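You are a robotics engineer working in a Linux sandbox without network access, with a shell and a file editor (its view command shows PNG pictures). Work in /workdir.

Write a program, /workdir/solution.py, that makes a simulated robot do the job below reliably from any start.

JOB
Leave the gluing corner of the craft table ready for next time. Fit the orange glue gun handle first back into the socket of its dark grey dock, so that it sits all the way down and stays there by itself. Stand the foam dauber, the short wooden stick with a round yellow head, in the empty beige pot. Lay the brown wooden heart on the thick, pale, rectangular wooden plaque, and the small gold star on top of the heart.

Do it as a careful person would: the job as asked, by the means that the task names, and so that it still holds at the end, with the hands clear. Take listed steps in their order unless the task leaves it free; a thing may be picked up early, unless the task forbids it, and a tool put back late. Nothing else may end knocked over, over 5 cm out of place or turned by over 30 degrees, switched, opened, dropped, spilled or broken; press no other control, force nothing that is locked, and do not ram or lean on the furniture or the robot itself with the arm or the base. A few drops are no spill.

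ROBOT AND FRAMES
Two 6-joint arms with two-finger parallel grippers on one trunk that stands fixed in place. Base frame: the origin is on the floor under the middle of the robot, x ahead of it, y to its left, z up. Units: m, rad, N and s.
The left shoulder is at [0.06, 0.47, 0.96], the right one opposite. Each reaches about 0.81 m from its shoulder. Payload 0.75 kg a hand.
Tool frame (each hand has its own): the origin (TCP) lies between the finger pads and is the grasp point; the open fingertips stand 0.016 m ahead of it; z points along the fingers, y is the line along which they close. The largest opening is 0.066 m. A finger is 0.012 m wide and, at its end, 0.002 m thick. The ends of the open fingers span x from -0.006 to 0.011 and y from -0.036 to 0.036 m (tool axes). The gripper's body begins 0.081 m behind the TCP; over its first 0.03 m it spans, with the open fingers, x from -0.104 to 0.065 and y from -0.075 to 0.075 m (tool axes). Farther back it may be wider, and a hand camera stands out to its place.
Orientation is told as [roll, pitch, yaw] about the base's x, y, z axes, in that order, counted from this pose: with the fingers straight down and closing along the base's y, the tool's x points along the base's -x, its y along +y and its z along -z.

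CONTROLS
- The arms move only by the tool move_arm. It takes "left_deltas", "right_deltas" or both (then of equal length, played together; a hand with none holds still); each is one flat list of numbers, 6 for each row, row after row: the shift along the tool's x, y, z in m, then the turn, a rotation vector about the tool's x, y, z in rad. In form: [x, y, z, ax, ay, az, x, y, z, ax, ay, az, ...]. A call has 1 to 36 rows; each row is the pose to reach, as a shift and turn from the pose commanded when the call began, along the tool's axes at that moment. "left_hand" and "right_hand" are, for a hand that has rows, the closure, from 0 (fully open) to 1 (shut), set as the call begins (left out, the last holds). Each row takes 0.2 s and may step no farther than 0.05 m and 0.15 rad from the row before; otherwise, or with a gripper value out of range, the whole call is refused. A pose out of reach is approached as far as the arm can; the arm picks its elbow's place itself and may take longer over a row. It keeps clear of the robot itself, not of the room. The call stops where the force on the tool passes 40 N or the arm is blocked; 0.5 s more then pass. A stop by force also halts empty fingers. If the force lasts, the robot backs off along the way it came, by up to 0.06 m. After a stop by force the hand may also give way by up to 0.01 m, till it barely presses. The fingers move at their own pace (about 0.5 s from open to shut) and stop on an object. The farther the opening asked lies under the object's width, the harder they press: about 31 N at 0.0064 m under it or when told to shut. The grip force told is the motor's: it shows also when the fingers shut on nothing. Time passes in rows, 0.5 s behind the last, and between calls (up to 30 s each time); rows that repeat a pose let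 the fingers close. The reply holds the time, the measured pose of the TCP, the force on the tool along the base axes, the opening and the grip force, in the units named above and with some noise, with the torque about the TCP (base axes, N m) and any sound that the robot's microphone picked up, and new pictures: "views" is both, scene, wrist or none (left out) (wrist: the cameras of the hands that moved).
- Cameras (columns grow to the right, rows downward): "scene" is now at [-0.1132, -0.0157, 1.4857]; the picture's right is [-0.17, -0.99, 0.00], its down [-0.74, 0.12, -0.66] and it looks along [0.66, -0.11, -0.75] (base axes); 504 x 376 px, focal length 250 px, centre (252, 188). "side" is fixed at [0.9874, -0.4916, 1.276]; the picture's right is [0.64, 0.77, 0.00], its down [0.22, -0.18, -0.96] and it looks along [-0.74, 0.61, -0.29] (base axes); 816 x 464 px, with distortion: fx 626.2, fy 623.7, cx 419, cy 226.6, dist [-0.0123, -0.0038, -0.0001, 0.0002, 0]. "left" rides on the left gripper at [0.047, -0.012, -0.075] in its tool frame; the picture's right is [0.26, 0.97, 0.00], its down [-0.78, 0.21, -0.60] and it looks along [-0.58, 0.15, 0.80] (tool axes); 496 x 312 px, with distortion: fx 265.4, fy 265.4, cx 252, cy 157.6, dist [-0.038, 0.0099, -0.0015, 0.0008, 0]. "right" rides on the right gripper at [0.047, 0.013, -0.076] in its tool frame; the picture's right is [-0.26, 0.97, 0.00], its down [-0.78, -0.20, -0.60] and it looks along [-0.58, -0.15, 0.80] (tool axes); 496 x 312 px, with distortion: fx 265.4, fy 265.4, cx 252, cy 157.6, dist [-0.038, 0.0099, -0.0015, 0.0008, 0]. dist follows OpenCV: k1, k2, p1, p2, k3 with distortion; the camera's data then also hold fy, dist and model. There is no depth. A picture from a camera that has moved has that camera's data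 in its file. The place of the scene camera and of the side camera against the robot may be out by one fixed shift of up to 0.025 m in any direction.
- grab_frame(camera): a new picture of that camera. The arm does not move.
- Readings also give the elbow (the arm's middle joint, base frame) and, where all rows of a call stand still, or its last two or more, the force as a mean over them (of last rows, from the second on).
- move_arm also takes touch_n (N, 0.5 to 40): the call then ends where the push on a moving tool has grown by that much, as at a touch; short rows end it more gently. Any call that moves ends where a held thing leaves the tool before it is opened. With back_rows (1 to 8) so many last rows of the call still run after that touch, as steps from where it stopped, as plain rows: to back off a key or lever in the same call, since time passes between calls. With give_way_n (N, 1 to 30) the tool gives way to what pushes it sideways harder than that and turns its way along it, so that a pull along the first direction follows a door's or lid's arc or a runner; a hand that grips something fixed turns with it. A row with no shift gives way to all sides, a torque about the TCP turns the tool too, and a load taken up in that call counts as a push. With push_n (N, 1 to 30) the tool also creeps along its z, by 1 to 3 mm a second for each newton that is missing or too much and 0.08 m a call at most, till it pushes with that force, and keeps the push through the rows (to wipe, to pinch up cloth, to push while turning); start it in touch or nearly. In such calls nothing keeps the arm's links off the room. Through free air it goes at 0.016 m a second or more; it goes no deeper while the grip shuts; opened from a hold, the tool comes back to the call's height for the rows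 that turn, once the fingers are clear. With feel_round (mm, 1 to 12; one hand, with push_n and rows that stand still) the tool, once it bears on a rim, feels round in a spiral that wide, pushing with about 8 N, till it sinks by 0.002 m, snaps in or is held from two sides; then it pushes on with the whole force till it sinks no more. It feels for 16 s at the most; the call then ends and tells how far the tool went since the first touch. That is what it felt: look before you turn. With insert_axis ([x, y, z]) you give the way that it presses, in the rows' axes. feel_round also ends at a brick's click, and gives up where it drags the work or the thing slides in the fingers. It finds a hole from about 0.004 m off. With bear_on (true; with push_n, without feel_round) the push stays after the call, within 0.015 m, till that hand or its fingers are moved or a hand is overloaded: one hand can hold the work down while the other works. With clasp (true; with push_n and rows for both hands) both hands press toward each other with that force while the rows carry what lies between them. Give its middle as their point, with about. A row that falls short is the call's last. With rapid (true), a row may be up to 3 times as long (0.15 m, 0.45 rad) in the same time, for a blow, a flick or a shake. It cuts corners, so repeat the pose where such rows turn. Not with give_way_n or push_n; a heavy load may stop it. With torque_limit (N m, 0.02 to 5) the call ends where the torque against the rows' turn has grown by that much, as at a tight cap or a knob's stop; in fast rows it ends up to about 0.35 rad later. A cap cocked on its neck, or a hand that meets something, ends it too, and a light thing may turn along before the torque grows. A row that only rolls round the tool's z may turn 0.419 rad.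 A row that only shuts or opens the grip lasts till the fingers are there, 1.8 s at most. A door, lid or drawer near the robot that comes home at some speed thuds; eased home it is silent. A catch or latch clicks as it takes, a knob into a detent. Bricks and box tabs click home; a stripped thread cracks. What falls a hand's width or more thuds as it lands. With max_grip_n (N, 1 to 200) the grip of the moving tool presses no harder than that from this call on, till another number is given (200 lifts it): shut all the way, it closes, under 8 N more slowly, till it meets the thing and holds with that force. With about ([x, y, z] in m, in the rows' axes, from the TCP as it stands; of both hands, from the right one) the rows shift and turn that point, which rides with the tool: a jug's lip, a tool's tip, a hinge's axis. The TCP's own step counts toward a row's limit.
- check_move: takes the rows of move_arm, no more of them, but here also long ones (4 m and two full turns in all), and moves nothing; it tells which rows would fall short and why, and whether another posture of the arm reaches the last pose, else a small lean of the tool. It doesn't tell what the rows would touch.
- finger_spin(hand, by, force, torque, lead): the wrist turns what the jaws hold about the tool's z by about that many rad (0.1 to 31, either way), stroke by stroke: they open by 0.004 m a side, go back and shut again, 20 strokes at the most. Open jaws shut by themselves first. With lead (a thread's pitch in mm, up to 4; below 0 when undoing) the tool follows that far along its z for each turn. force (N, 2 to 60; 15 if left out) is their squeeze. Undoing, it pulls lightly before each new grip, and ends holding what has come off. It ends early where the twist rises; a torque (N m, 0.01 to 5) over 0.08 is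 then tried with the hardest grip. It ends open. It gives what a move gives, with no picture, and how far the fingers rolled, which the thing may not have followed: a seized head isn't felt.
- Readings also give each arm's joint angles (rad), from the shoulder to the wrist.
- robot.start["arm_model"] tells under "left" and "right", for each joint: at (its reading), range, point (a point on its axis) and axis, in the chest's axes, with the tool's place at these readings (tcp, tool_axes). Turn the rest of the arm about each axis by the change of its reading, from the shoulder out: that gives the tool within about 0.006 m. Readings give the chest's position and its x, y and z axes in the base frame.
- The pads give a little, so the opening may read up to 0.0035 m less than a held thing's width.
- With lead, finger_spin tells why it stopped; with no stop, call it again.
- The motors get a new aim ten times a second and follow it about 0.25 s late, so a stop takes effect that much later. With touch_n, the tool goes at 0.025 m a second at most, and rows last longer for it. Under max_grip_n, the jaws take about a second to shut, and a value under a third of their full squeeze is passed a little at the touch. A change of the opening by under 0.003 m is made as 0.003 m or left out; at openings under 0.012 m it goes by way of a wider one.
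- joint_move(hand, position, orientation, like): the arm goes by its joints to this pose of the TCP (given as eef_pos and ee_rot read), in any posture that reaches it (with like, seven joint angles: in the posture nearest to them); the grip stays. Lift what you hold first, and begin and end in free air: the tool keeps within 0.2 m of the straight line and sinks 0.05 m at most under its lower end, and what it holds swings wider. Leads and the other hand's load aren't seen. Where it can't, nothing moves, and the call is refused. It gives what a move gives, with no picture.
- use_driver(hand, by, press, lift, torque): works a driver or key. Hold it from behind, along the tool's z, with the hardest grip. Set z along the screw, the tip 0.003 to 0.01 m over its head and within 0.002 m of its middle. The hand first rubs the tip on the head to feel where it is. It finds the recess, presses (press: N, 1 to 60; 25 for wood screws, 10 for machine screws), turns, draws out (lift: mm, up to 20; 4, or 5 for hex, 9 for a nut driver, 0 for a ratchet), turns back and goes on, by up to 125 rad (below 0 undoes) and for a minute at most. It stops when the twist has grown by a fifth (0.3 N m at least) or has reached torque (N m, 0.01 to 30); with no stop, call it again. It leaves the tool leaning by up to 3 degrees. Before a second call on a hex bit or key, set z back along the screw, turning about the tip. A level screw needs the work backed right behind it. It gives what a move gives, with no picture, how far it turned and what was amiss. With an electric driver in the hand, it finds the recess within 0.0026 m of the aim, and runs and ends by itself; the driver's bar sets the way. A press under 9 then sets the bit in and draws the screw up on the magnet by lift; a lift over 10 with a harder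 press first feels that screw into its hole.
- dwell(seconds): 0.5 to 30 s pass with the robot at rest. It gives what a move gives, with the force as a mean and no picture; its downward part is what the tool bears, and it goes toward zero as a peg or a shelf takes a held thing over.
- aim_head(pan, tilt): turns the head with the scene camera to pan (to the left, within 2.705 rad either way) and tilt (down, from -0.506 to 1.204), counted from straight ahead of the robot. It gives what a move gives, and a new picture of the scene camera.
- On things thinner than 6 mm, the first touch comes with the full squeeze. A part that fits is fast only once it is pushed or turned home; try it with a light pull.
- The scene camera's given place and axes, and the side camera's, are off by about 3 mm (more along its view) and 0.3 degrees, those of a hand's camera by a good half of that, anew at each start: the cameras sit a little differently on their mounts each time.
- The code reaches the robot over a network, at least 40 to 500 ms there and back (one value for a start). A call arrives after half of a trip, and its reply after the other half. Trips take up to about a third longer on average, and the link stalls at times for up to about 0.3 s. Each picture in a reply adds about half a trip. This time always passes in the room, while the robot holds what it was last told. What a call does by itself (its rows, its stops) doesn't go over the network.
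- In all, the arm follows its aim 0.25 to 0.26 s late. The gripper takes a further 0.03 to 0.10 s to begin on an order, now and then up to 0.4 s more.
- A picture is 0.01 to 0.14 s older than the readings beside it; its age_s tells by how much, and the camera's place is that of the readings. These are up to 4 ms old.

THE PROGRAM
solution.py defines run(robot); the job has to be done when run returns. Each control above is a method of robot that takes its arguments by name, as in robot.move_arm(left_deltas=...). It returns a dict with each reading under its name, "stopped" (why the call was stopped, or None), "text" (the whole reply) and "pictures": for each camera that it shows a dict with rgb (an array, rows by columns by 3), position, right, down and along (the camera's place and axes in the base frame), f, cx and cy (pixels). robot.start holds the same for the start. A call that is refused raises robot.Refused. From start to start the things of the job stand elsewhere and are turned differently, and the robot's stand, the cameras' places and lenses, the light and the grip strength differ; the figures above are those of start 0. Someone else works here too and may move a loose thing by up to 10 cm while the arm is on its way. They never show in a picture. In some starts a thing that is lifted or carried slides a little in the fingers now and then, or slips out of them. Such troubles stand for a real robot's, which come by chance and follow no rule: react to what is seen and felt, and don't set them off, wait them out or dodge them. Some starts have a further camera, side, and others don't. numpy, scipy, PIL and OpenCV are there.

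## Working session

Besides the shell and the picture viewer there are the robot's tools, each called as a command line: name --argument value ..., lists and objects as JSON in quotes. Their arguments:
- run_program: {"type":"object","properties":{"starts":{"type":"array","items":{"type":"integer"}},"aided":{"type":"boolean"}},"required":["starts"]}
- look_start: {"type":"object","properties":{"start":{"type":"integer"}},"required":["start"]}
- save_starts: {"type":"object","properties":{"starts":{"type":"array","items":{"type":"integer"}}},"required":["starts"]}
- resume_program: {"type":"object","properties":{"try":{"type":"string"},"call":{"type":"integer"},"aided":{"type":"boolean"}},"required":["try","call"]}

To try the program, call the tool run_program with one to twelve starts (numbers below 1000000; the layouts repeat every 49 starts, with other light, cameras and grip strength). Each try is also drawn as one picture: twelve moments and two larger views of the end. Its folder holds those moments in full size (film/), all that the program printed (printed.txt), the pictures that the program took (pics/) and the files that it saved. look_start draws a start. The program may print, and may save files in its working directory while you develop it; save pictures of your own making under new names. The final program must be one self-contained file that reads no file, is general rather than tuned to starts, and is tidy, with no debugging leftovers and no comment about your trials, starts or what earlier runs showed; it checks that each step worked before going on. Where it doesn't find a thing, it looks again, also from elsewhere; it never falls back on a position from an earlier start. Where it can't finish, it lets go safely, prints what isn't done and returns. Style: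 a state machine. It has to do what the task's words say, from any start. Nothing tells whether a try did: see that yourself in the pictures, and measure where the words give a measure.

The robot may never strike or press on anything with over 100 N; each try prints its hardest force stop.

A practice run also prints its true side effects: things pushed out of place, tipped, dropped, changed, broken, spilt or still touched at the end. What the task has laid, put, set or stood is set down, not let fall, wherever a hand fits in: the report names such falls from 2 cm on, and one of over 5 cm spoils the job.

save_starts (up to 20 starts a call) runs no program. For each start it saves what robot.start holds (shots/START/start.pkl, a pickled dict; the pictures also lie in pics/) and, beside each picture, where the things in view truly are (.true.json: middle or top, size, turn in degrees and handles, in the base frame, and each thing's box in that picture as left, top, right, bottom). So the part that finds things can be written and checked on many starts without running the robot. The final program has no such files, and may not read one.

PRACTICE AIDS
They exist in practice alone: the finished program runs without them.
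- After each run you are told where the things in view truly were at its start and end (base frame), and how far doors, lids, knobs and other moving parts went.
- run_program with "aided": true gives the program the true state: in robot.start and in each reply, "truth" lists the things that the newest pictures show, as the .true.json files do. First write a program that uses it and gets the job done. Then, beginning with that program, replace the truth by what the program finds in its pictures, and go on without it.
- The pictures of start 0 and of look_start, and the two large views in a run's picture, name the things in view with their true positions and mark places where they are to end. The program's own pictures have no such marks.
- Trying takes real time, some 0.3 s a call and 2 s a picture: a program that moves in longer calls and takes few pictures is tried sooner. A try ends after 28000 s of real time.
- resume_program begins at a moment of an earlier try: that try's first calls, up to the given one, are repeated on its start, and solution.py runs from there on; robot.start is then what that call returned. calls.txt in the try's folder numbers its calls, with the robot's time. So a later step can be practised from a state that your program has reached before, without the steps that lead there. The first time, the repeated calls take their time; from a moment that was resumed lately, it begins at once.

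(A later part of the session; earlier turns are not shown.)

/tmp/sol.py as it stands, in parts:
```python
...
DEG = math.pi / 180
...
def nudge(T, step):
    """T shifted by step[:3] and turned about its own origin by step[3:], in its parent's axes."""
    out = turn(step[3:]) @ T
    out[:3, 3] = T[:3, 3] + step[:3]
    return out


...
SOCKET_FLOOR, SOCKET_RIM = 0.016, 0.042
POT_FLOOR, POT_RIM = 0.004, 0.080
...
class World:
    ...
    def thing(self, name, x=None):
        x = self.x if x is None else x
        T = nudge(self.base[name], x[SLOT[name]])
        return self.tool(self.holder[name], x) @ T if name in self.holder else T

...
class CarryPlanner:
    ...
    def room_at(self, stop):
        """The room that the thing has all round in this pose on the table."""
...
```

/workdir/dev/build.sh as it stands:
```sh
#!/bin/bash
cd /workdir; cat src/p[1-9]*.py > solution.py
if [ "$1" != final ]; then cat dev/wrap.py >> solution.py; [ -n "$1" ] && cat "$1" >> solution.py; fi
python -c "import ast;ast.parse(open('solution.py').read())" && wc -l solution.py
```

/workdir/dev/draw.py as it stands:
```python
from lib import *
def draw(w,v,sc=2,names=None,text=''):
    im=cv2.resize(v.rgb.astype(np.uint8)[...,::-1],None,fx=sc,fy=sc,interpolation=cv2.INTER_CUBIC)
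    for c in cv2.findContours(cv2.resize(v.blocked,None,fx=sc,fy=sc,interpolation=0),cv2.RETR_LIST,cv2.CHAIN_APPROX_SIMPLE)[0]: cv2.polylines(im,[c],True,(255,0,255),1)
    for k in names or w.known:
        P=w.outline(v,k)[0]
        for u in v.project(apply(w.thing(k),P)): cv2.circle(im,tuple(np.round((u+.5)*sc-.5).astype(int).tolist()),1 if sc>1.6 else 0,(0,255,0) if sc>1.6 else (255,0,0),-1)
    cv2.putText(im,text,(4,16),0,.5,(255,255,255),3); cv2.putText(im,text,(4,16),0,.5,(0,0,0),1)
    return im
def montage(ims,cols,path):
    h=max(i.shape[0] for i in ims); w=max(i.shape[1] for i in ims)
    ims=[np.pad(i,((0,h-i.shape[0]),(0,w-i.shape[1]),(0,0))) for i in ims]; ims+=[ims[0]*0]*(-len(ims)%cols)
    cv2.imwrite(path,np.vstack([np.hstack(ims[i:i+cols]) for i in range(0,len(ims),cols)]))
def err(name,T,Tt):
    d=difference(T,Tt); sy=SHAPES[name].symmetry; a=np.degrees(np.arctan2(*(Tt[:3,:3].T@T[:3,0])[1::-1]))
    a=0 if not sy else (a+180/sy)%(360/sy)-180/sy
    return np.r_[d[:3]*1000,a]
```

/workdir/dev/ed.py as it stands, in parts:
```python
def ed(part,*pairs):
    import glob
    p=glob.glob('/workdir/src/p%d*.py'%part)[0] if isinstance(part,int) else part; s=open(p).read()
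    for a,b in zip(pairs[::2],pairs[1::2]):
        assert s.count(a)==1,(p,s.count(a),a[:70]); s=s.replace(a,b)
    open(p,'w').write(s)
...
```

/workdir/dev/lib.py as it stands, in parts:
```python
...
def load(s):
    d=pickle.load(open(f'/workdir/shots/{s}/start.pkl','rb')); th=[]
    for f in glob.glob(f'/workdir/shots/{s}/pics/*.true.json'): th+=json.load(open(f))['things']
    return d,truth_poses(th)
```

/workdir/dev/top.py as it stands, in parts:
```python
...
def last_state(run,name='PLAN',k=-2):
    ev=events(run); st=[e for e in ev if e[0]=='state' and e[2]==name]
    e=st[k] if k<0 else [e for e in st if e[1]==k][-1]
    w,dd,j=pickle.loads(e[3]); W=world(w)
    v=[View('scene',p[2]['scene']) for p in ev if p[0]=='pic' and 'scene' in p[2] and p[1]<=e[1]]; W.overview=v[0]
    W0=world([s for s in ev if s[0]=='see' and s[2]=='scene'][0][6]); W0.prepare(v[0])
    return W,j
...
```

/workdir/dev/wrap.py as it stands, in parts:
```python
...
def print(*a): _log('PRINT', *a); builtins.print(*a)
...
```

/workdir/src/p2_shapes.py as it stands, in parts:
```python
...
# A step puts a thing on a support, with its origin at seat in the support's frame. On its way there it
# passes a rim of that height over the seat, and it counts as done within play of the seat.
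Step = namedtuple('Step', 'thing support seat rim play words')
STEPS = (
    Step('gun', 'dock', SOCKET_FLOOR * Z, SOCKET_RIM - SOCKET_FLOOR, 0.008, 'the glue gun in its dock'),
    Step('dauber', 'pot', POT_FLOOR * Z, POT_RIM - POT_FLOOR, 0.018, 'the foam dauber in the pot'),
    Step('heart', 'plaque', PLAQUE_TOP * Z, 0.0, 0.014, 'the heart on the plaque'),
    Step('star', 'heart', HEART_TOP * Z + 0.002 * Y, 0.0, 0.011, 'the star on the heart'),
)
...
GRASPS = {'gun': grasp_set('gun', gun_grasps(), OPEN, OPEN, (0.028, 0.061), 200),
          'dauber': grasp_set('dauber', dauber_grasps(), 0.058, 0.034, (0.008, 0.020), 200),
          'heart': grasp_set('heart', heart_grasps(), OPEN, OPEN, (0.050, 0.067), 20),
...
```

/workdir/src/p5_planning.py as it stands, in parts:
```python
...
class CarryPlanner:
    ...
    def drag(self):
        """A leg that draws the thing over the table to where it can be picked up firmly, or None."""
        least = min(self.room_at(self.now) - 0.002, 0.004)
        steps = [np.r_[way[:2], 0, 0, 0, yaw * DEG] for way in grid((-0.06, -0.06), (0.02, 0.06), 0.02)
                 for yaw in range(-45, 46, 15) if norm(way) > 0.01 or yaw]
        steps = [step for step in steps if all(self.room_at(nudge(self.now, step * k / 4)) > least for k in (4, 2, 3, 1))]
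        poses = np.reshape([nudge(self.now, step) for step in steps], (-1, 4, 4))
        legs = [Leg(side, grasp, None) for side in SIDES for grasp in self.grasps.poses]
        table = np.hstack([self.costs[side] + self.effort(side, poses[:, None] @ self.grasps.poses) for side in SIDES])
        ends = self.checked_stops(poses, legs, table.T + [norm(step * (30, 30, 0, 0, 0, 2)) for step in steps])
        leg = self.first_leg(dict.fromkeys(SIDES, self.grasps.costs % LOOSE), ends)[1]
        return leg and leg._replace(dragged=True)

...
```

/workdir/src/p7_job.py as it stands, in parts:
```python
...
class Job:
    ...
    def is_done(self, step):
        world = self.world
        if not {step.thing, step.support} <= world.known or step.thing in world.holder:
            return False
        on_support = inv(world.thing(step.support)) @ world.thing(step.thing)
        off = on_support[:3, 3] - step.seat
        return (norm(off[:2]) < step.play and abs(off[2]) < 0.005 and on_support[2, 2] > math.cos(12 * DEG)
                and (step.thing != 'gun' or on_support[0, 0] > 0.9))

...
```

```bash
cd /workdir; cat src/p4_world.py
```

```text
# ---------------------------------------------------------------------------------- the filter

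BLOCKS = [(side, part) for side in SIDES for part in ('joints', 'flex', 'mount')] + ['scene', *SHAPES]
SLOT = {block: np.arange(6 * k, 6 * k + 6) for k, block in enumerate(BLOCKS)}
STATES = 6 * len(BLOCKS)
IDENTITY = np.eye(4)


def spread(shifts, degrees):
    """The covariance of a pose from its standard deviations."""
    return np.diag(np.r_[np.broadcast_to(shifts, 3), np.broadcast_to(degrees, 3) * DEG] ** 2)


FLEX = spread(0.0008, 0.2)
NEWLY_FOUND = spread((0.015, 0.015, 0.0004), (0.3, 0.3, 12))
TUMBLED = spread((0.015, 0.015, 0.008), 12)
SET_DOWN = spread((0.003, 0.003, 0.0015), (1.2, 1.2, 4))
IN_FINGERS = spread((0.002, 0.0008, 0.002), (2.5, 5, 2.5))

# The three edges of a finger that its own camera sees against the room.
FINGER_EDGES = np.array([((0.0058, 0.0001, 0.0159), (0.0008, 0.0001, 0.0159)),
                         ((-0.0039, 0.0007, 0.0098), (-0.0176, 0.0045, -0.0289)),
                         ((0.0092, 0.0052, 0.0096), (0.0162, 0.0198, -0.0246))])


class Evidence(namedtuple('Evidence', 'share edges colour')):
    """The share of a thing's outline in view, and the shares of that and of its colours that a picture bears out."""

    @property
    def score(self):
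        return self.edges * (0.55 + 0.45 * self.colour)

    def is_plain(self, name):
        """Whether it is beyond doubt; the grain of the wood can mimic the star's short edges."""
        return self.share > 0.5 and self.edges > (0.55 if name == 'star' else 0.45)


# Under the first score a thing is gone; over the second it is seen; over the third it is accepted at a new place.
SCORES = {'dock': (0.25, 0.40, 0.52), 'gun': (0.22, 0.38, 0.52), 'heart': (0.25, 0.42, 0.56), 'pot': (0.25, 0.42, 0.52),
          'dauber': (0.25, 0.42, 0.52), 'plaque': (0.20, 0.35, 0.48), 'star': (0.20, 0.36, 0.50)}


def read_pose(reply, side):
    T = shift(reply[f'{side}_eef_pos'])
    T[:3, :3] = Rotation.from_euler('xyz', reply[f'{side}_ee_rot']).as_matrix()
    return T @ FINGERS_DOWN


class World:
    """The true poses of hands, cameras and things, as far as readings and pictures tell them.

    An arm's state is an offset for each joint, a small flex of the tool that fades as the arm moves,
    and the error of its camera's mount. A thing's state nudges a base pose, on the table or in a hand.
    """

    def __init__(self, start):
        self.x, self.P = np.zeros(STATES), np.zeros((STATES, STATES))
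        self.base, self.holder, self.known, self.confirmed = {}, {}, set(), set()
        self.q, self.opening, self.table_look, self.overview = {}, {}, {}, None
        self.reset('scene', spread(0.013, 0.4))
        for side in SIDES:
            self.reset((side, 'joints'), np.diag(np.radians([1.2, 0.8, 0.8, 3.2, 1.0, 3.0]) ** 2))
            self.reset((side, 'flex'), FLEX)
            self.reset((side, 'mount'), spread(0.0018, 0.25))
        self.read(start)
        self.mount = {side: inv(read_pose(start, side)) @ View(side, start['pictures'][side]).given for side in SIDES}

    def fork(self):
        twin = copy.copy(self)
        for field in ('x', 'P', 'base', 'holder', 'known'):
            setattr(twin, field, getattr(self, field).copy())
        return twin

    def reset(self, block, covariance):
        slot = SLOT[block]
        self.x[slot] = self.P[slot] = self.P[:, slot] = 0
        self.loosen(block, covariance)

    def loosen(self, block, covariance):
        self.P[np.ix_(SLOT[block], SLOT[block])] += covariance

    def read(self, reply):
        """Takes in the arms' readings."""
        for side in SIDES:
            q = joint_angles(side, read_pose(reply, side))
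            travel = norm(q - self.q.get(side, q))
            kept, flex = math.exp(-travel / 0.5), SLOT[side, 'flex']
            self.x[flex] *= kept
            self.P[flex] *= kept
            self.P[:, flex] *= kept
            self.loosen((side, 'flex'), (1 - kept ** 2) * FLEX)
            self.loosen((side, 'joints'), travel * (0.05 * DEG) ** 2 * np.eye(6))
            self.q[side], self.opening[side] = q, reply[f'{side}_grip_width']

    # Poses, at the present state or at another one.

    def joints(self, side):
        return self.q[side] + self.x[SLOT[side, 'joints']]

    def tool(self, side, x=None):
        x = self.x if x is None else x
        return tool_pose(side, self.q[side] + x[SLOT[side, 'joints']]) @ nudge(IDENTITY, x[SLOT[side, 'flex']])

    def readings_for(self, side, tool):
        """The joint readings at which the tool truly has this pose."""
        unflexed = tool @ inv(nudge(IDENTITY, self.x[SLOT[side, 'flex']]))
        return joint_angles(side, unflexed) - self.x[SLOT[side, 'joints']]

    def camera(self, view, x):
        if view.camera == 'scene':
            return nudge(view.given, x[SLOT['scene']])
        side = view.camera
        return self.tool(side, x) @ nudge(inv(tool_pose(side, self.q[side])) @ view.given, x[SLOT[side, 'mount']])

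    def in_hand(self, name):
        return nudge(self.base[name], self.x[SLOT[name]])

    def thing(self, name, x=None):
        x = self.x if x is None else x
        T = nudge(self.base[name], x[SLOT[name]])
        return self.tool(self.holder[name], x) @ T if name in self.holder else T

    def things(self, without=()):
        """The poses of the things that aren't held, also of those that have gone missing from there."""
        return {name: self.thing(name) for name in self.base if name not in without and name not in self.holder}

    def is_mapped(self):
        """Whether the places of all the tall things are sure."""
        return all(self.is_sure(name) for name, shape in SHAPES.items() if shape.height > 0.05)

    def is_sure(self, name):
        return name in self.holder or name in self.known & self.confirmed

    def arm(self, side, with_load=False):
        load = [(SHAPES[name].solids, self.thing(name)) for name in self.holder if self.holder[name] == side]
        return arm_parts(side, self.joints(side), self.opening[side]) + (load if with_load else [])

    def jacobian(self, pose_at, blocks):
        J, here = np.zeros((6, STATES)), pose_at(self.x)
        for k in np.concatenate([SLOT[block] for block in blocks if block in SLOT]):
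            x = self.x.copy()
            x[k] += 1e-4
            J[:, k] = difference(pose_at(x), here) / 1e-4
        return J

    def thing_jacobian(self, name):
        side = self.holder.get(name)
        return self.jacobian(lambda x: self.thing(name, x), [name, (side, 'joints'), (side, 'flex')])

    def camera_jacobian(self, view):
        blocks = [view.camera] + [(view.camera, part) for part in ('joints', 'flex', 'mount')]
        return self.jacobian(lambda x: self.camera(view, x), blocks)

    # What happens to things.

    def put(self, name, pose, covariance):
        self.holder.pop(name, None)
        self.base[name] = pose
        self.known.add(name)
        self.reset(name, covariance)

    def hold(self, name, side, in_hand):
        self.put(name, in_hand, np.zeros((6, 6)))
        self.holder[name] = side
        self.may_slide(name, 1.0)

    def may_slide(self, name, scale):
        """Allows for a held thing having shifted or turned about the fingertips."""
        lever = np.eye(6)
        lever[:3, 3:] = np.cross(np.eye(3), self.in_hand(name)[:3, 3] - PAD).T
        self.loosen(name, scale ** 2 * lever @ IN_FINGERS @ lever.T)

    # Pictures.

    def prepare(self, view):
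        """Sets a view's pose, masks the robot in it and samples the table's colour."""
        view.pose = self.camera(view, self.x)
        view.blocked[:] = 0
        for side in SIDES:
            doubt = math.sqrt(self.P[(SLOT[side, 'joints'][3],) * 2]) * 0.3 + 0.006
            parts = self.arm(side)
            if side == view.camera:
                parts = [(FINGER_BODY, T) for T in finger_poses(self.tool(side), self.opening[side])]
                doubt = 0.0012 + 2 * math.sqrt(self.P[(SLOT[side, 'mount'][0],) * 2])
            for body, T in parts:
                for frame in body.frames:
                    view.block(apply(T, frame), min(doubt / view.pixel_size(T[:3, 3]), 30))
        table = self.table_points(0.012, 0.012)
        table = table[self.unhidden(view, table)]
        self.table_look[view.camera] = view.sample_table(table, self.table_look.get(view.camera))

    def table_points(self, step, margin):
        """Points on the free part of the table's corner, or all over the work area while the dock is unknown."""
        points = grid(*WORK_AREA, step) + TABLE * Z
        if 'dock' not in self.known:
            return points
        local = apply(inv(self.thing('dock')), points)
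        return points[(CORNER.gaps(local) < -margin) & (FITTINGS.gaps(local) > margin)]

    def unhidden(self, view, points, owner=None):
        """Which points of a thing, or of the table, show. A held thing is near the camera and gets a margin."""
        shown = view.shows(points)
        for name in self.known:
            T = inv(self.thing(name))
            margin = 0.003 if self.holder.get(name) == view.camera and name != owner else -0.0008
            if shown.any():
                shown[shown] = ~SHAPES[name].solids.hides(apply(T, view.eye), apply(T, points[shown]), margin)
        return shown

    def outline(self, view, name):
        """A thing's visible edge samples, in its own frame, and their share of all that could show from there."""
        T, shape = self.thing(name), SHAPES[name]
        eye = apply(inv(T), view.eye)
        points, directions = shape.contour(eye)
        shown, covered = self.unhidden(view, apply(T, points), name), shape.solids.hides(eye, points)
        if CONTAINER.get(name) in self.known:
            into = inv(self.thing(CONTAINER[name])) @ T
            if norm(into[:2, 3]) < 0.03 and into[2, 2] > 0.9:
                container, inside = SHAPES[CONTAINER[name]], apply(into, points)
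                covered |= container.solids.hides(apply(into, eye), inside) | (inside[:, 2] < container.height)
                shown &= ~covered
        return points[shown], directions[shown], shown.sum() / max((~covered).sum(), 1)

    def evidence(self, view, name):
        T, shape = self.thing(name), SHAPES[name]
        points, directions, share = self.outline(view, name)
        if len(points) < 8:
            return Evidence(0.0, 0.0, 0.0)
        points = apply(T, points)
        offsets, strengths = view.find_edges(view.project(points), view.across(points, directions @ T[:3, :3].T)[0], 2)
        tolerance = max(0.9, 0.0008 / view.pixel_size(points.mean(0)))
        edges = np.mean(view.sureness(strengths) * np.exp(-(offsets / tolerance) ** 4))
        spots = apply(T, shape.spot)
        shown = self.unhidden(view, spots + unit(view.eye - spots) * shape.spot_depth[:, None], name)
        shown &= np.bincount(shape.spot_colour, shown)[shape.spot_colour] > 1
        colour = view.colour_fit(spots[shown], shape.spot_colour[shown], np.zeros((1, 3)))[0] if shown.any() else 0.6
        return Evidence(share, edges, colour)

    def is_gone(self, view, name, share=0.6):
        """Whether a thing is plainly missing from a view that should show this share of it."""
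        evidence = self.evidence(view, name)
        return evidence.share > share and evidence.score < SCORES[name][0]

    def correct(self, prior, J, errors, weights, scale):
        """One robust step from the present state toward the measured errors; returns the information used."""
        step = np.zeros(STATES)
        for _ in range(4):
            weighted = J.T * (weights / (1 + ((errors - J @ step) / scale) ** 2) ** 2)
            information = weighted @ J
            step = np.linalg.solve(np.eye(STATES) + self.P @ information, self.P @ weighted @ errors + prior - self.x)
        self.x = self.x + step
        return information

    def settle_on(self, information):
        self.P = np.linalg.solve(np.eye(STATES) + self.P @ information, self.P)
        self.P = (self.P + self.P.T) / 2

    @staticmethod
    def edge_rows(view, points, directions, pose, pose_jacobian, camera_jacobian):
        """Pixels and normals of edge samples given in a moving frame, and how the state shifts them."""
        points = apply(pose, points)
        normals, rates = view.across(points, directions @ pose[:3, :3].T)
        J = (np.c_[rates, np.cross(points - pose[:3, 3], rates)] @ pose_jacobian
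             - np.c_[rates, np.cross(points - view.eye, rates)] @ camera_jacobian)
        return view.project(points), normals, J

    def fit(self, view, names, reaches, prior=None):
        """Updates the state from the edges of these things, seeking them within ever smaller reaches."""
        prior = self.x.copy() if prior is None else prior
        camera, moves = self.camera_jacobian(view), {name: self.thing_jacobian(name) for name in names}
        information = np.zeros((STATES, STATES))
        for count, reach in enumerate(reaches):
            view.pose = self.camera(view, self.x)
            if count % 3 == 0:
                outlines = {name: self.outline(view, name)[:2] for name in names}
            rows = [self.edge_rows(view, *outlines[name], self.thing(name), moves[name], camera) for name in names]
            if sum(len(row[0]) for row in rows) < 8:
                break
            pixels, normals, J = (np.concatenate(column) for column in zip(*rows))
            offsets, strengths = view.find_edges(pixels, normals, reach)
            information = self.correct(prior, J, offsets, 0.6 * view.sureness(strengths), 0.4 + 0.3 * reach)
        self.settle_on(information)
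        view.pose = self.camera(view, self.x)

    def fit_fingers(self, view):
        """Finds where a hand's camera sits from the edges of the open fingers."""
        side, prior = view.camera, self.x.copy()
        points = np.concatenate([np.linspace(a, b, count) for (a, b), count in zip(FINGER_EDGES, (4, 12, 12))])
        directions = np.repeat(unit(FINGER_EDGES[:, 1] - FINGER_EDGES[:, 0]), (4, 12, 12), 0)
        camera = self.camera_jacobian(view)
        moves = self.jacobian(lambda x: self.tool(side, x), [(side, 'joints'), (side, 'flex')])
        for reach in (14, 10, 7, 5, 3, 3):
            view.pose = self.camera(view, self.x)
            rows = [self.edge_rows(view, apply(T, points), directions @ T[:3, :3].T, self.tool(side), moves, camera)
                    for T in finger_poses(IDENTITY, self.opening[side])]
            pixels, normals, J = (np.concatenate(column) for column in zip(*rows))
            offsets = view.find_edges(pixels, normals, reach)[0]
            beside = [view.at(view.image, pixels + (offsets + d)[:, None] * normals).max(1) for d in (-4, 4)]
            clear = ((np.minimum(*beside) < 0.5) & (np.maximum(*beside) > 0.62)
                     & ((pixels > 8) & (pixels < view.size - 8)).all(1))
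            information = self.correct(prior, J, offsets, 0.6 * clear, reach / 3)
        self.settle_on(information)

    def align(self, view, names):
        """Where the camera's pose is much in doubt, brings the outlines of the things roughly onto the picture."""
        camera, prior = self.camera_jacobian(view), self.x.copy()
        outlines = [(name, *self.outline(view, name)[:2], self.thing_jacobian(name)) for name in names]
        outlines = [outline for outline in outlines if len(outline[1])]
        if not outlines:
            return

        def rows():
            """Two rows for each sample, one for either direction in the picture."""
            found = []
            for axis, (name, samples, _, moves) in itertools.product(view.pose[:3, :2].T, outlines):
                T = self.thing(name)
                found.append(self.edge_rows(view, samples, 0 * samples + axis @ T[:3, :3], T, moves, camera))
            return [np.concatenate(column) for column in zip(*found)]

        J = rows()[2]
        doubt = np.sqrt(np.median(((J @ self.P) * J).sum(1)))
        if doubt < 2.5:
            return
        points = np.vstack([apply(self.thing(name), samples) for name, samples, _, _ in outlines])
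        directions = np.vstack([along @ self.thing(name)[:3, :3].T for name, _, along, _ in outlines])
        fitting = view.overlay(points, directions, int(min(3.5 * doubt + 4, 75)), min(0.8 * doubt, 8) * DEG)
        for _ in range(3):
            pixels, normals, J = rows()
            self.correct(prior, J, ((np.vstack([fitting] * 2) - pixels) * normals).sum(1), 4.0 / len(J), 1e3)
            view.pose = self.camera(view, self.x)

    def track(self, view):
        """Refines the state from the known things in a view; returns those that it bears out."""
        names = sorted(name for name in self.known if self.outline(view, name)[2] > 0.15)
        start = self.fork()
        start.align(view, sorted(self.known - set(self.holder)))
        for _ in range(3):
            trial = start.fork()
            trial.fit(view, names, (6, 5, 4, 3, 2.5, 2, 2), self.x)
            seen = [name for name in names if trial.evidence(view, name).score > SCORES[name][1]]
            if seen == names or not seen:
                break
            names = seen
        if seen:
            self.x, self.P = trial.x, trial.P
        view.pose = self.camera(view, self.x)
        return set(seen)

    def borne_out(self, views, name):
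        """The score of a held thing over several views, each counting by how much of the thing it shows.

        A flat thing lies in the hand's shadow, so that its colour tells little and its edges count twice.
        """
        for view in views:
            view.pose = self.camera(view, self.x)
        found = [self.evidence(view, name) for view in views]
        scores = [evidence.edges ** 2 if SHAPES[name].is_flat else evidence.score for evidence in found]
        shares = [evidence.share for evidence in found]
        return np.dot(shares, scores) / max(sum(shares), 0.3)

    def fit_afresh(self, view, name, doubt):
        """Fits a thing whose outline may be off by this distance."""
        reach = np.clip(doubt / view.pixel_size(self.thing(name)[:3, 3]), 2, 10)
        self.fit(view, [name], np.linspace(reach, 2, round(doubt / 0.00067)))

    def trials(self, view, name, poses, covariance, needed):
        """The states that result from fitting a thing at each of the poses, with their merits, if they score as needed.

        A thing that has been seen from close by is likelier to be where it was.
        """
        for pose in poses:
            trial = self.fork()
            trial.put(name, pose, covariance)
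            trial.fit_afresh(view, name, 0.008 if covariance is TUMBLED else 0.004)
            evidence = trial.evidence(view, name)
            view.pose = self.camera(view, self.x)
            score = evidence.score - 0.07 * (covariance is TUMBLED)
            stays = name in self.confirmed and is_near(trial.thing(name), self.thing(name), 0.012, 15 * DEG)
            shown = evidence.colour > 0.45 and evidence.share > 0.5 - 0.25 * stays
            if shown and score > needed and not trial.overlaps(name):
                yield score + 0.12 * stays, trial

    def adopt(self, trials):
        """Goes over to the trial of most merit; returns whether there is one."""
        if trials:
            vars(self).update(vars(max(trials, key=lambda option: option[0])[1]))
        return bool(trials)

    def overlaps(self, name):
        """Whether a thing would be in the table or off its edge, or in another thing that is not made to take it."""
        points = apply(self.thing(name), SHAPES[name].solids.points)
        if 'dock' in self.known and (apply(inv(self.thing('dock')), points.mean(0))[:2] > TABLE_EDGES).any():
            return True
        others = [other for other in self.known - set(self.holder) - {name}
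                  if name != CONTAINER.get(other) and other != CONTAINER.get(name)]
        return (points[:, 2].min() < TABLE - 0.008
                or any(SHAPES[other].solids.gap(apply(inv(self.thing(other)), points)) < -0.004 for other in others))

    def unexplained(self, view, name, bearer, height):
        """The view without the edges of table and other things, or anything that covers a flat one at this height."""
        view = view.fork()
        for rim in TABLE_RIMS if 'dock' in self.known else ():
            view.block(apply(self.thing('dock'), rim), 3)
        for other in self.known - {name}:
            T, shape = self.thing(other), SHAPES[other]
            higher = apply(T, shape.solids.corners)[:, 2].max() > height + 0.002
            if SHAPES[name].is_flat and higher and other != bearer and SUPPORT.get(other) != name:
                for frame in shape.solids.frames:
                    view.block(apply(T, frame), 1.5)
            elif not other == bearer == CONTAINER.get(name):
                points, directions, _ = self.outline(view, other)
                for point, direction in zip(points, directions):
                    view.block(apply(T, point + np.outer((-0.004, 0, 0.004), direction)), 1.5)
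        return view

    def search(self, view, name, near=None, fallen=False):
        """Seeks a thing on the table, all over its corner or near a point, and on the things that can bear it."""
        shape, places = SHAPES[name], grid(*WORK_AREA, 0.004) + TABLE * Z
        if name != 'dock':
            places = self.table_points(0.003 if name == 'star' else 0.004, 0.008)
        if near is not None:
            places = places[norm(places[:, :2] - near[:2], axis=1) < 0.15]
        places = places[view.shows(places + shape.height / 2 * Z)] - TABLE * Z
        surfaces = [(None, TABLE, places, NEWLY_FOUND)]
        for other, height in BEARERS.get(name, ()):
            if other in self.known and other not in self.holder:
                T = self.thing(other)
                below = apply(inv(T), places + (T[2, 3] + height - 0.002) * Z)
                gaps = SHAPES[other].solids.gaps(below)
                surfaces.append((other, T[2, 3] + height, places[gaps < 0], NEWLY_FOUND))
                if fallen and shape.is_flat:
                    leaning = places[(gaps > -0.004) & (gaps < shape.extent)]
                    surfaces.append((other, T[2, 3] + 0.6 * height, leaning, TUMBLED))
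        if fallen and not shape.is_flat:
            surfaces.append((None, TABLE + 0.008, places, TUMBLED))
        trials, needed = [], SCORES[name][2]
        if name in self.known:
            needed = max(needed, self.evidence(view, name).score + 0.12)
            trials += self.trials(view, name, [self.thing(name)], NEWLY_FOUND, needed)
        for bearer, height, places, covariance in surfaces:
            if len(places):
                rest_of_view = self.unexplained(view, name, bearer, height)
                for rest in shape.rests + shape.props * (bearer is None) if fallen else [IDENTITY]:
                    poses = rest_of_view.candidates(name, resting_poses(name, height, rest), places, 4 if bearer else 7)
                    trials += self.trials(rest_of_view, name, poses, covariance, needed)
        found = self.adopt(trials)
        view.pose = self.camera(view, self.x)
        return found

    def search_in_hand(self, views, name):
        """Seeks a held thing that has slid along the fingers or turned between them, in views taken together."""
        side, before = self.holder[name], self.thing(name)
        pivot, own_axis = self.tool(side) @ shift(PAD), self.in_hand(name)[:3, 2 if SHAPES[name].is_flat else 0]
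        poses = [pivot @ turn(pitch * DEG * Y) @ turn(roll * DEG * own_axis) @ inv(pivot) @ before
                 for pitch in range(-42, 43, 3) for roll in range(-21, 22, 3)]
        slides = grid((-0.021, -0.021), (0.021, 0.021), 0.003) @ pivot[:3, [0, 2, 1]].T
        needed, trials = max(self.borne_out(views, name) + 0.08, SCORES[name][1]), []
        best_view = views[0] if self.outline(views[0], name)[2] > 0.3 and not SHAPES[name].is_flat else views[-1]
        for pose in [before, *best_view.candidates(name, poses, slides, 10)]:
            trial = self.fork()
            trial.hold(name, side, inv(self.tool(side)) @ pose)
            trial.may_slide(name, 1.5)
            for view in views:
                trial.fit_afresh(view, name, 0.007)
            step = difference(trial.thing(name), before)
            merit = trial.borne_out(views, name) - 0.8 * norm(step[:3]) - 0.05 * norm(step[3:])
            trials += [(merit, trial)] * bool(merit > needed)
        return self.adopt(trials)

    def check_hold(self, views, name):
        """Whether the views, the hand's own last, bear out how a thing is held, if need be after a search."""
        for _ in range(2):
            if self.borne_out(views, name) > 0.72 or not self.search_in_hand(views, name):
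                break
        return self.borne_out(views, name) > SCORES[name][2]

    def see(self, view, wanted, fallen=()):
        """Takes in a picture; returns the things seen. Wanted things, and those that are gone, are sought in it."""
        side = view.camera
        if side in SIDES and self.opening[side] > 0.05 and side not in self.holder.values():
            if self.P[(SLOT[side, 'mount'][0],) * 2] > 0.0003 ** 2:
                self.fit_fingers(view)
        for name in self.known - set(self.holder):
            self.loosen(name, spread((0.0002, 0.0002, 0), (0, 0, 0.1)))
        self.prepare(view)
        seen = self.track(view)
        for name in [name for name in SHAPES if name not in self.holder]:
            doubtful, near = name in wanted, None
            if name in self.known:
                evidence = self.evidence(view, name)
                doubtful = evidence.share > 0.25 if name in wanted else self.is_gone(view, name)
                if name in seen:
                    doubtful = doubtful and (name in fallen or name not in self.confirmed) and evidence.score < 0.7
                near = self.thing(name)[:3, 3] if name in self.confirmed | seen else None
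            if doubtful and self.search(view, name, near, name in fallen):
                seen.add(name)
        if side == 'scene' and not self.holder:
            self.overview = view
        return seen

    def bare_spots(self, name):
        """Where a thing may be put for a while: where it is, and where the overview shows nothing unknown."""
        view, around = self.overview, np.vstack([0.02 * circle(Z, 6), 0.04 * circle(Z, 12)])
        places = self.table_points(0.025, 0.04)
        bare = view.mean_of(view.colour_maps(), list(COLOURS).index('pale'), around, places)
        return [np.r_[self.thing(name)[:2, 3], TABLE], *places[bare > 0.6]]
```

```bash
cd /workdir/dev; export PYTHONPATH=.:$PYTHONPATH; python rep.py 029_start104 100 101 134 147 2>&1 | tail -5
```

```text
(no output)
```

```bash
cd /workdir; grep -n "^[A-Z]\|leg \|push\|hand over" runs/029_start98/log.txt | cut -c1-150 | head -90; echo; awk '/^LOWER/{f++} f==2' runs/029_start100/log.txt | python -c "
import sys,re
for l in sys.stdin:
    l=re.sub(r' \|([a-z]{3})(\??)[^|\n]*?(?= \||$)','',l.rstrip())
    print(re.sub(r' +',' ',l)[:200])" | head -40
```

```text
1:SURVEY (0s) 
11:PLAN (86s) 
12:  leg gun right  relay to [465. -30. 860.] z-axis [0. 0. 1.] tilt 46 at [  1.    1.4 121.8] roll -24 q [0.49, 0.56, 1.21, 0.63, 0.77, -1.54]
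13:REACH (90s) gun
22:GRIP (117s) gun
25:CARRY (126s) gun
27:LOWER (130s) gun
42:RELEASE (184s) gun
48:PLAN (200s) gun
49:  leg gun left   tilt 54 at [ 19.6  -1.5 121.9] roll -24 q [-0.7, 0.55, 1.3, -0.95, 0.76, 0.78]
50:REACH (200s) gun
61:GRIP (237s) gun
65:PRINT GRIP: the left arm was stopped: stopped in row 9 (left hand): the held thing left the tool; the commanded pose is now the measured one
66:RECOVER (245s) gun
69:PLAN (254s) gun
70:SEARCH (254s) gun
77:PLAN (366s) gun
78:  leg gun right  relay to [515. -80. 860.] z-axis [0. 0. 1.] tilt 44 at [-27.9   1.7 121. ] roll -20 q [1.11, 0.63, 1.12, -0.72, 1.01, -1.42]
79:REACH (369s) gun
90:GRIP (425s) gun
93:CARRY (434s) gun
101:LOWER (469s) gun
116:RELEASE (508s) gun
122:PLAN (522s) gun
123:  leg gun left   tilt 54 at [ 29.6  -1.5 121.9] roll -24 q [-0.78, 0.7, 1.04, -0.63, 0.6, 0.28]
124:REACH (522s) gun
135:GRIP (556s) gun
139:PRINT GRIP: the left arm was stopped: stopped in row 8 (left hand): the held thing left the tool; the commanded pose is now the measured one
140:RECOVER (563s) gun
143:PLAN (571s) gun
144:SEARCH (571s) gun
149:PLAN (625s) gun
150:  leg gun left  relay to [ 540. -105.  860.] z-axis [0. 0. 1.] tilt 30 at [ 48.4  -3.2 118.9] roll 4 q [-1.27, 0.77, 1.07, 0.27, 0.83, -0.41]
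151:REACH (628s) gun
161:GRIP (699s) gun
164:CARRY (707s) gun
172:LOWER (735s) gun
187:RELEASE (772s) gun
193:PLAN (784s) gun
194:  leg gun left   tilt 72 at [ 42.9   0.9 116.6] roll 24 q [-1.05, 0.82, 1.03, 1.41, 0.55, 1.12]
195:REACH (784s) gun
205:GRIP (821s) gun
208:CARRY (830s) gun
210:LOWER (835s) gun
228:RELEASE (907s) gun
234:PLAN (918s) gun
235:  leg dauber left   tilt 10 at [ 1.  -1.7 94.4] roll -0 q [-0.95, 0.32, 1.51, -0.02, 1.14, 0.09]
236:REACH (921s) dauber
248:GRIP (958s) dauber
251:CARRY (967s) dauber
253:LOWER (973s) dauber
270:RELEASE (1020s) dauber
276:PLAN (1033s) dauber
277:  leg heart right   tilt 10 at [-11.   -0.6  18.7] roll 0 q [0.83, 0.69, 1.14, 0.18, 1.29, -1.46]
278:REACH (1033s) heart
287:PLAN (1058s) heart
288:SEARCH (1058s) heart
292:PLAN (1074s) heart
293:  leg heart right   tilt 40 at [-14.4  -5.6  19.1] roll -0 q [0.75, 0.93, 0.85, 0.71, 1.35, -1.63]
294:REACH (1075s) heart
310:GRIP (1134s) heart
313:CARRY (1141s) heart
318:PRINT CARRY: the right arm was stopped: stopped in row 11 (right hand): the held thing left the tool; the commanded pose is now the measured one
319:RECOVER (1153s) heart
322:PLAN (1160s) heart
323:SEARCH (1160s) heart
328:PLAN (1176s) heart
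329:  leg heart right   tilt 10 at [-11.   -0.6  18.7] roll 0 q [0.81, 0.52, 1.45, -0.03, 1.0, 0.15]
330:REACH (1176s) heart
341:GRIP (1201s) heart
344:CARRY (1207s) heart
348:LOWER (1214s) heart
365:RELEASE (1257s) heart
372:PLAN (1275s) heart
373:  leg star right   tilt 5 at [-2.5 -3.4 16.1] roll -0 q [0.67, 0.72, 1.09, 0.06, 1.27, 2.37]
374:REACH (1277s) star
384:GRIP (1306s) star
387:CARRY (1315s) star
391:LOWER (1324s) star
407:RELEASE (1372s) star
413:PLAN (1387s) star
414:INSPECT (1387s) star
418:FINISH (1401s) star
419:SET_ASIDE (1401s) star
420:PRINT The gluing corner is ready.
421:END dock [622.5  51.  859.3] yaw -180 tilt 0.1
422:END gun [622.9  49.6 875.4] yaw 180 tilt 0.2
423:END heart [ 417.8 -201.6  874.2] yaw -24 tilt 0.1
424:END pot [414.  111.9 860.3] yaw -1 tilt 0.3
425:END dauber [414.2 111.4 864.7] yaw -1 tilt 0.5

LOWER (272s) gun
 53 t155 r to [ 550.2 -42. 1024.1] err [ 3.6 -2.6 -6.3] 0.9deg F [6 1 4] w 66.0
 54 SEE right 0.1s |DOC 83 75 83 d0.3,0.1 |GUN 48 44 99 d2.3,1.0
 55 SEE left 0.1s |DOC? 0 0 0 d0.2,0.1 |GUN 46 69 51 d0.2,0.6
 55 HOLD 0.47 -> 0.74 d20.3,9.0 1.4s
 56 t162 l to [ 604.1 96.7 1038.4] err [-2. -1.5 -1.1] 0.4deg F [-26 22 -11] w 36.5
 57 t168 r to [ 408.9 38. 1019.7] err [-3.1 -1.2 -3.6] 0.6deg F [-11 -18 -4] w 66.0
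 58 SEE right 0.4s |DOC 76 82 86 d0.3,0.0 |GUN 47 81 58 d1.2,0.8
 59 SEE left 0.2s |DOC? 0 0 0 d0.1,0.0 |GUN 35 71 76 d0.4,0.4
 59 HOLD 0.66 -> 0.66 d0.0,0.0 2.2s
 60 t177 l to [ 606.2 98.2 1028.6] err [ 0.2 -0.7 -2.9] 0.7deg F [ 4 -6 5] w 36.5
 61 SEE right 0.2s |DOC 71 82 82 d0.1,0.0 |GUN 54 84 50 d0.5,1.2
 62 SEE left 0.1s |DOC? 0 0 0 d0.1,0.0 |GUN 41 61 45 d0.5,0.1
 62 HOLD 0.57 -> 0.69 d3.2,0.9 4.1s
 63 t188 l to [ 609.1 99.1 1016.9] err [-0.4 -0.8 -7.9] 0.7deg F [-13 9 -5] w 36.5
 64 t192 l to [ 611.6 102.7 1025. ] err [2.1 2.9 0.1] 0.5deg F [ 0 -1 -12] w 36.5
 65 t195 l to [ 611.6 101.9 1022.5] err [ 2.1 2.1 -2.4] 0.4deg F [-2 3 0] w 36.5
 66 t198 l to [ 607.9 95.7 1031.1] err [-1.5 -4.1 6.2] 0.7deg F [ 19 -13 4] w 36.5
 67 t202 l to [ 608.5 96. 1021.9] err [-0.8 -3.8 13.9] 2.1deg F [ 15 -13 18] w 36.5
PRINT LOWER: the gun has caught on the rim
RECOVER (376s) gun
 68 fingers right -> 66.0 force 0.1
 69 t209 r to [ 383.3 3.3 1114.1] err [-1.1 0.8 6.8] 0.4deg F [ 0 0 -9] w 66.0
 70 t213 l to [ 608. 98.1 1037.7] err [-0.5 1.9 -4. ] 0.5deg F [-5 3 0] w 36.5
CARRY (396s) gun
 71 t218 r to [ 297.1 -468. 1204. ] err [-7.5 2. 8.3] 2.5deg F [10 2 8] w 66.0
 72 t220 l to [ 609.2 99.1 1043.9] err [-0.3 -0.5 2. ] 0.6deg F [ 4 -4 5] w 36.5
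```

View /tmp/v.png

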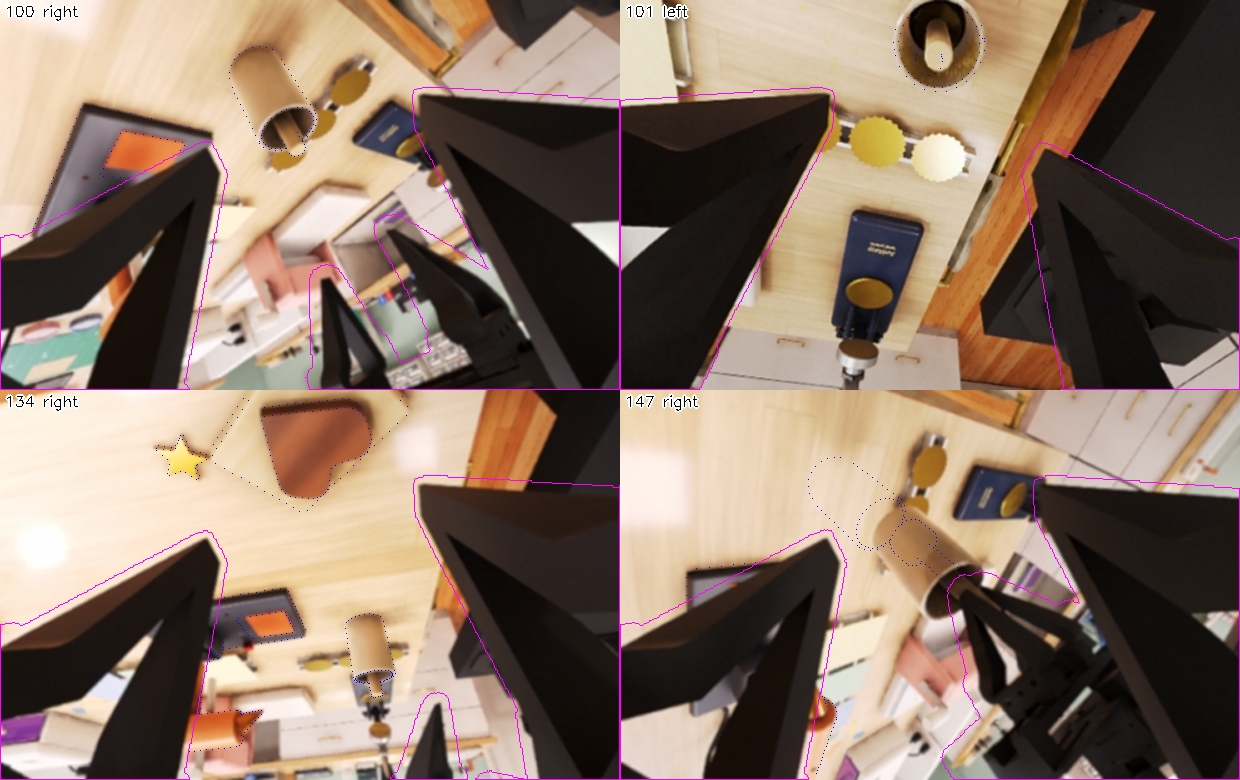

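```bash
cd /workdir/dev; export PYTHONPATH=.:$PYTHONPATH; cat ed.py; grep -n "\.play" ../src/*.py *.py | head; cat > /tmp/e.py <<'EOF'
from ed import *
ed(2,"""# passes a rim of that height over the seat, and it counts as done within play of the seat.
""","""# passes a rim of that height over the seat. It counts as done within a play: sideways, in height and in tilt.
# The dauber shows only its tip from the pot, so its play takes in every pose that is not outside the pot.
""",
"SOCKET_RIM - SOCKET_FLOOR, 0.008, 'the glue gun in its dock'),","SOCKET_RIM - SOCKET_FLOOR, (0.008, 0.005, 12), 'the glue gun in its dock'),",
"POT_RIM - POT_FLOOR, 0.018, 'the foam dauber in the pot'),","POT_RIM - POT_FLOOR, (0.036, 0.03, 30), 'the foam dauber in the pot'),",
"0.0, 0.014, 'the heart on the plaque'),","0.0, (0.014, 0.005, 12), 'the heart on the plaque'),",
"0.0, 0.011, 'the star on the heart'),","0.0, (0.011, 0.005, 12), 'the star on the heart'),",
"0.058, 0.034, (0.008, 0.020), 200)","0.058, 0.034, (0.008, 0.017), 200)")
ed(7,"""        off = on_support[:3, 3] - step.seat
        return (norm(off[:2]) < step.play and abs(off[2]) < 0.005 and on_support[2, 2] > math.cos(12 * DEG)
""","""        off, (sideways, height, tilt) = on_support[:3, 3] - step.seat, step.play
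        return (norm(off[:2]) < sideways and abs(off[2]) < height and on_support[2, 2] > math.cos(tilt * DEG)
""")
ed(5,"""        steps = [step for step in steps if all(self.room_at(nudge(self.now, step * k / 4)) > least for k in (4, 2, 3, 1))]
""","""        steps = [step for step in steps
                 if all(self.room_at(nudge(self.now, step * part)) > least for part in (1, 0.5, 0.75, 0.25))]
""")
EOF
python /tmp/e.py; cd ..; awk 'length>120{print FILENAME": "FNR": "length}' src/*.py; grep -h -A1 "^GRIP.*dauber" runs/02[1-9]*/log.txt | grep fingers | awk '{print $5}' | sort -n | uniq -c
```

```text
def ed(part,*pairs):
    import glob
    p=glob.glob('/workdir/src/p%d*.py'%part)[0] if isinstance(part,int) else part; s=open(p).read()
    for a,b in zip(pairs[::2],pairs[1::2]):
        assert s.count(a)==1,(p,s.count(a),a[:70]); s=s.replace(a,b)
    open(p,'w').write(s)
def cut(part,start,end,new):
    import glob
    p=glob.glob('/workdir/src/p%d*.py'%part)[0] if isinstance(part,int) else part; s=open(p).read()
    assert s.count(start)==1,(s.count(start),start); i=s.index(start); j=s.index(end,i+1) if end else len(s)
    open(p,'w').write(s[:i]+new+s[j:])
../src/p7_job.py:138:        return (norm(off[:2]) < step.play and abs(off[2]) < 0.005 and on_support[2, 2] > math.cos(12 * DEG)
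      1 14.0
      1 14.1
      2 14.2
     14 14.3
     18 14.4
      9 14.5
      2 14.6
      1 18.6
```

```bash
cd /workdir/dev; export PYTHONPATH=.:$PYTHONPATH; ./build.sh >/dev/null; cat lib.py | head -30; cat falls.py; python - <<'EOF'
from top import *
import plan1
W,j=last_state('028_start88'); d0,_=load(0)
pickle.dump([('88',d0,{n:W.thing(n) for n in W.base})],open('/tmp/c88.pkl','wb'))
EOF
timeout 300 python plan6.py bad /tmp/c88.pkl
```

```text
import sys,pickle,json,glob,os,time,types
sys.dont_write_bytecode=True
def source(upto=9): return ''.join(open(f).read() for f in sorted(glob.glob('/workdir/src/p[1-%d]*.py'%upto)))
open('/tmp/sol.py','w').write(source()); sys.path.insert(0,'/tmp')
import sol; from sol import *
np.set_printoptions(precision=3,suppress=True,linewidth=200)
NAMES={'gun':'glue gun','dock':'glue dock','dauber':'foam dauber','pot':'stir stick pot','heart':'wooden heart','plaque':'pine plaque','star':'star charm'}
def truth_poses(things):
    T={t['name']:t for t in things}; o={}
    for k,n in NAMES.items():
        if n not in T: continue
        t=T[n]; c=np.array(t.get('centre',t.get('top'))); a=math.radians(t['yaw']); z=t['foot_top_z'][0] if k!='dock' else .86
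        if k in('gun','dock'): a-=math.pi/2
        o[k]=shift(np.r_[c[:2],z])@turn(a*Z)@shift({'gun':-.0065*X,'star':-.0015*Y}.get(k,0*X))
    return o
def load(s):
    d=pickle.load(open(f'/workdir/shots/{s}/start.pkl','rb')); th=[]
    for f in glob.glob(f'/workdir/shots/{s}/pics/*.true.json'): th+=json.load(open(f))['things']
    return d,truth_poses(th)
# every fall of the gun: where it stood, and where it lay at the next plan
from rep import *
out=[]
for d in sorted(glob.glob('/workdir/runs/*/ev.pkl')):
    run=d.split('/')[-2]
    if run<'012': continue
    log=open(d.replace('ev.pkl','log.txt')).read()
    if 'gun has slipped' not in log and 'DROP' not in log and 'left the' not in log: continue
    try: ev=events(run)
    except Exception as x: continue
    before=None; fell=False
    for e in ev:
        if e[0]!='state': continue
        try: w,dd,j=pickle.loads(e[3])
        except Exception: break
        if j['step']!=0: continue
        W=world(w)
        if e[2]=='GRIP': before=W.thing('gun')
        if e[2]=='RECOVER' and 'gun' in W.holder and W.opening[W.holder['gun']]<0.028: fell=True; at=W.thing('gun')
        if fell and e[2]=='PLAN' and 'gun' in W.confirmed and 'gun' not in W.holder:
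            T=W.thing('gun'); fell=False; D=W.thing('dock')
            f=lambda T:'(%4.0f %4.0f %3.0f) yaw %4.0f'%(*(T[:3,3]*1000),math.degrees(math.atan2(T[1,0],T[0,0])))
            print(run,'forced' if 'DROP' in log else 'real  ',f(before),'at',f(at),'->',f(T),'z',T[:3,2].round(1)); out.append((run,{n:W.thing(n) for n in W.known}))
pickle.dump(out,open('/workdir/dev/falls.pkl','wb'))
88 x [] [602.  10.] z [1.   0.08 0.02] dock [621. 100.] 11s
{'x': 1} time [10.5 10.5 10.5]
```

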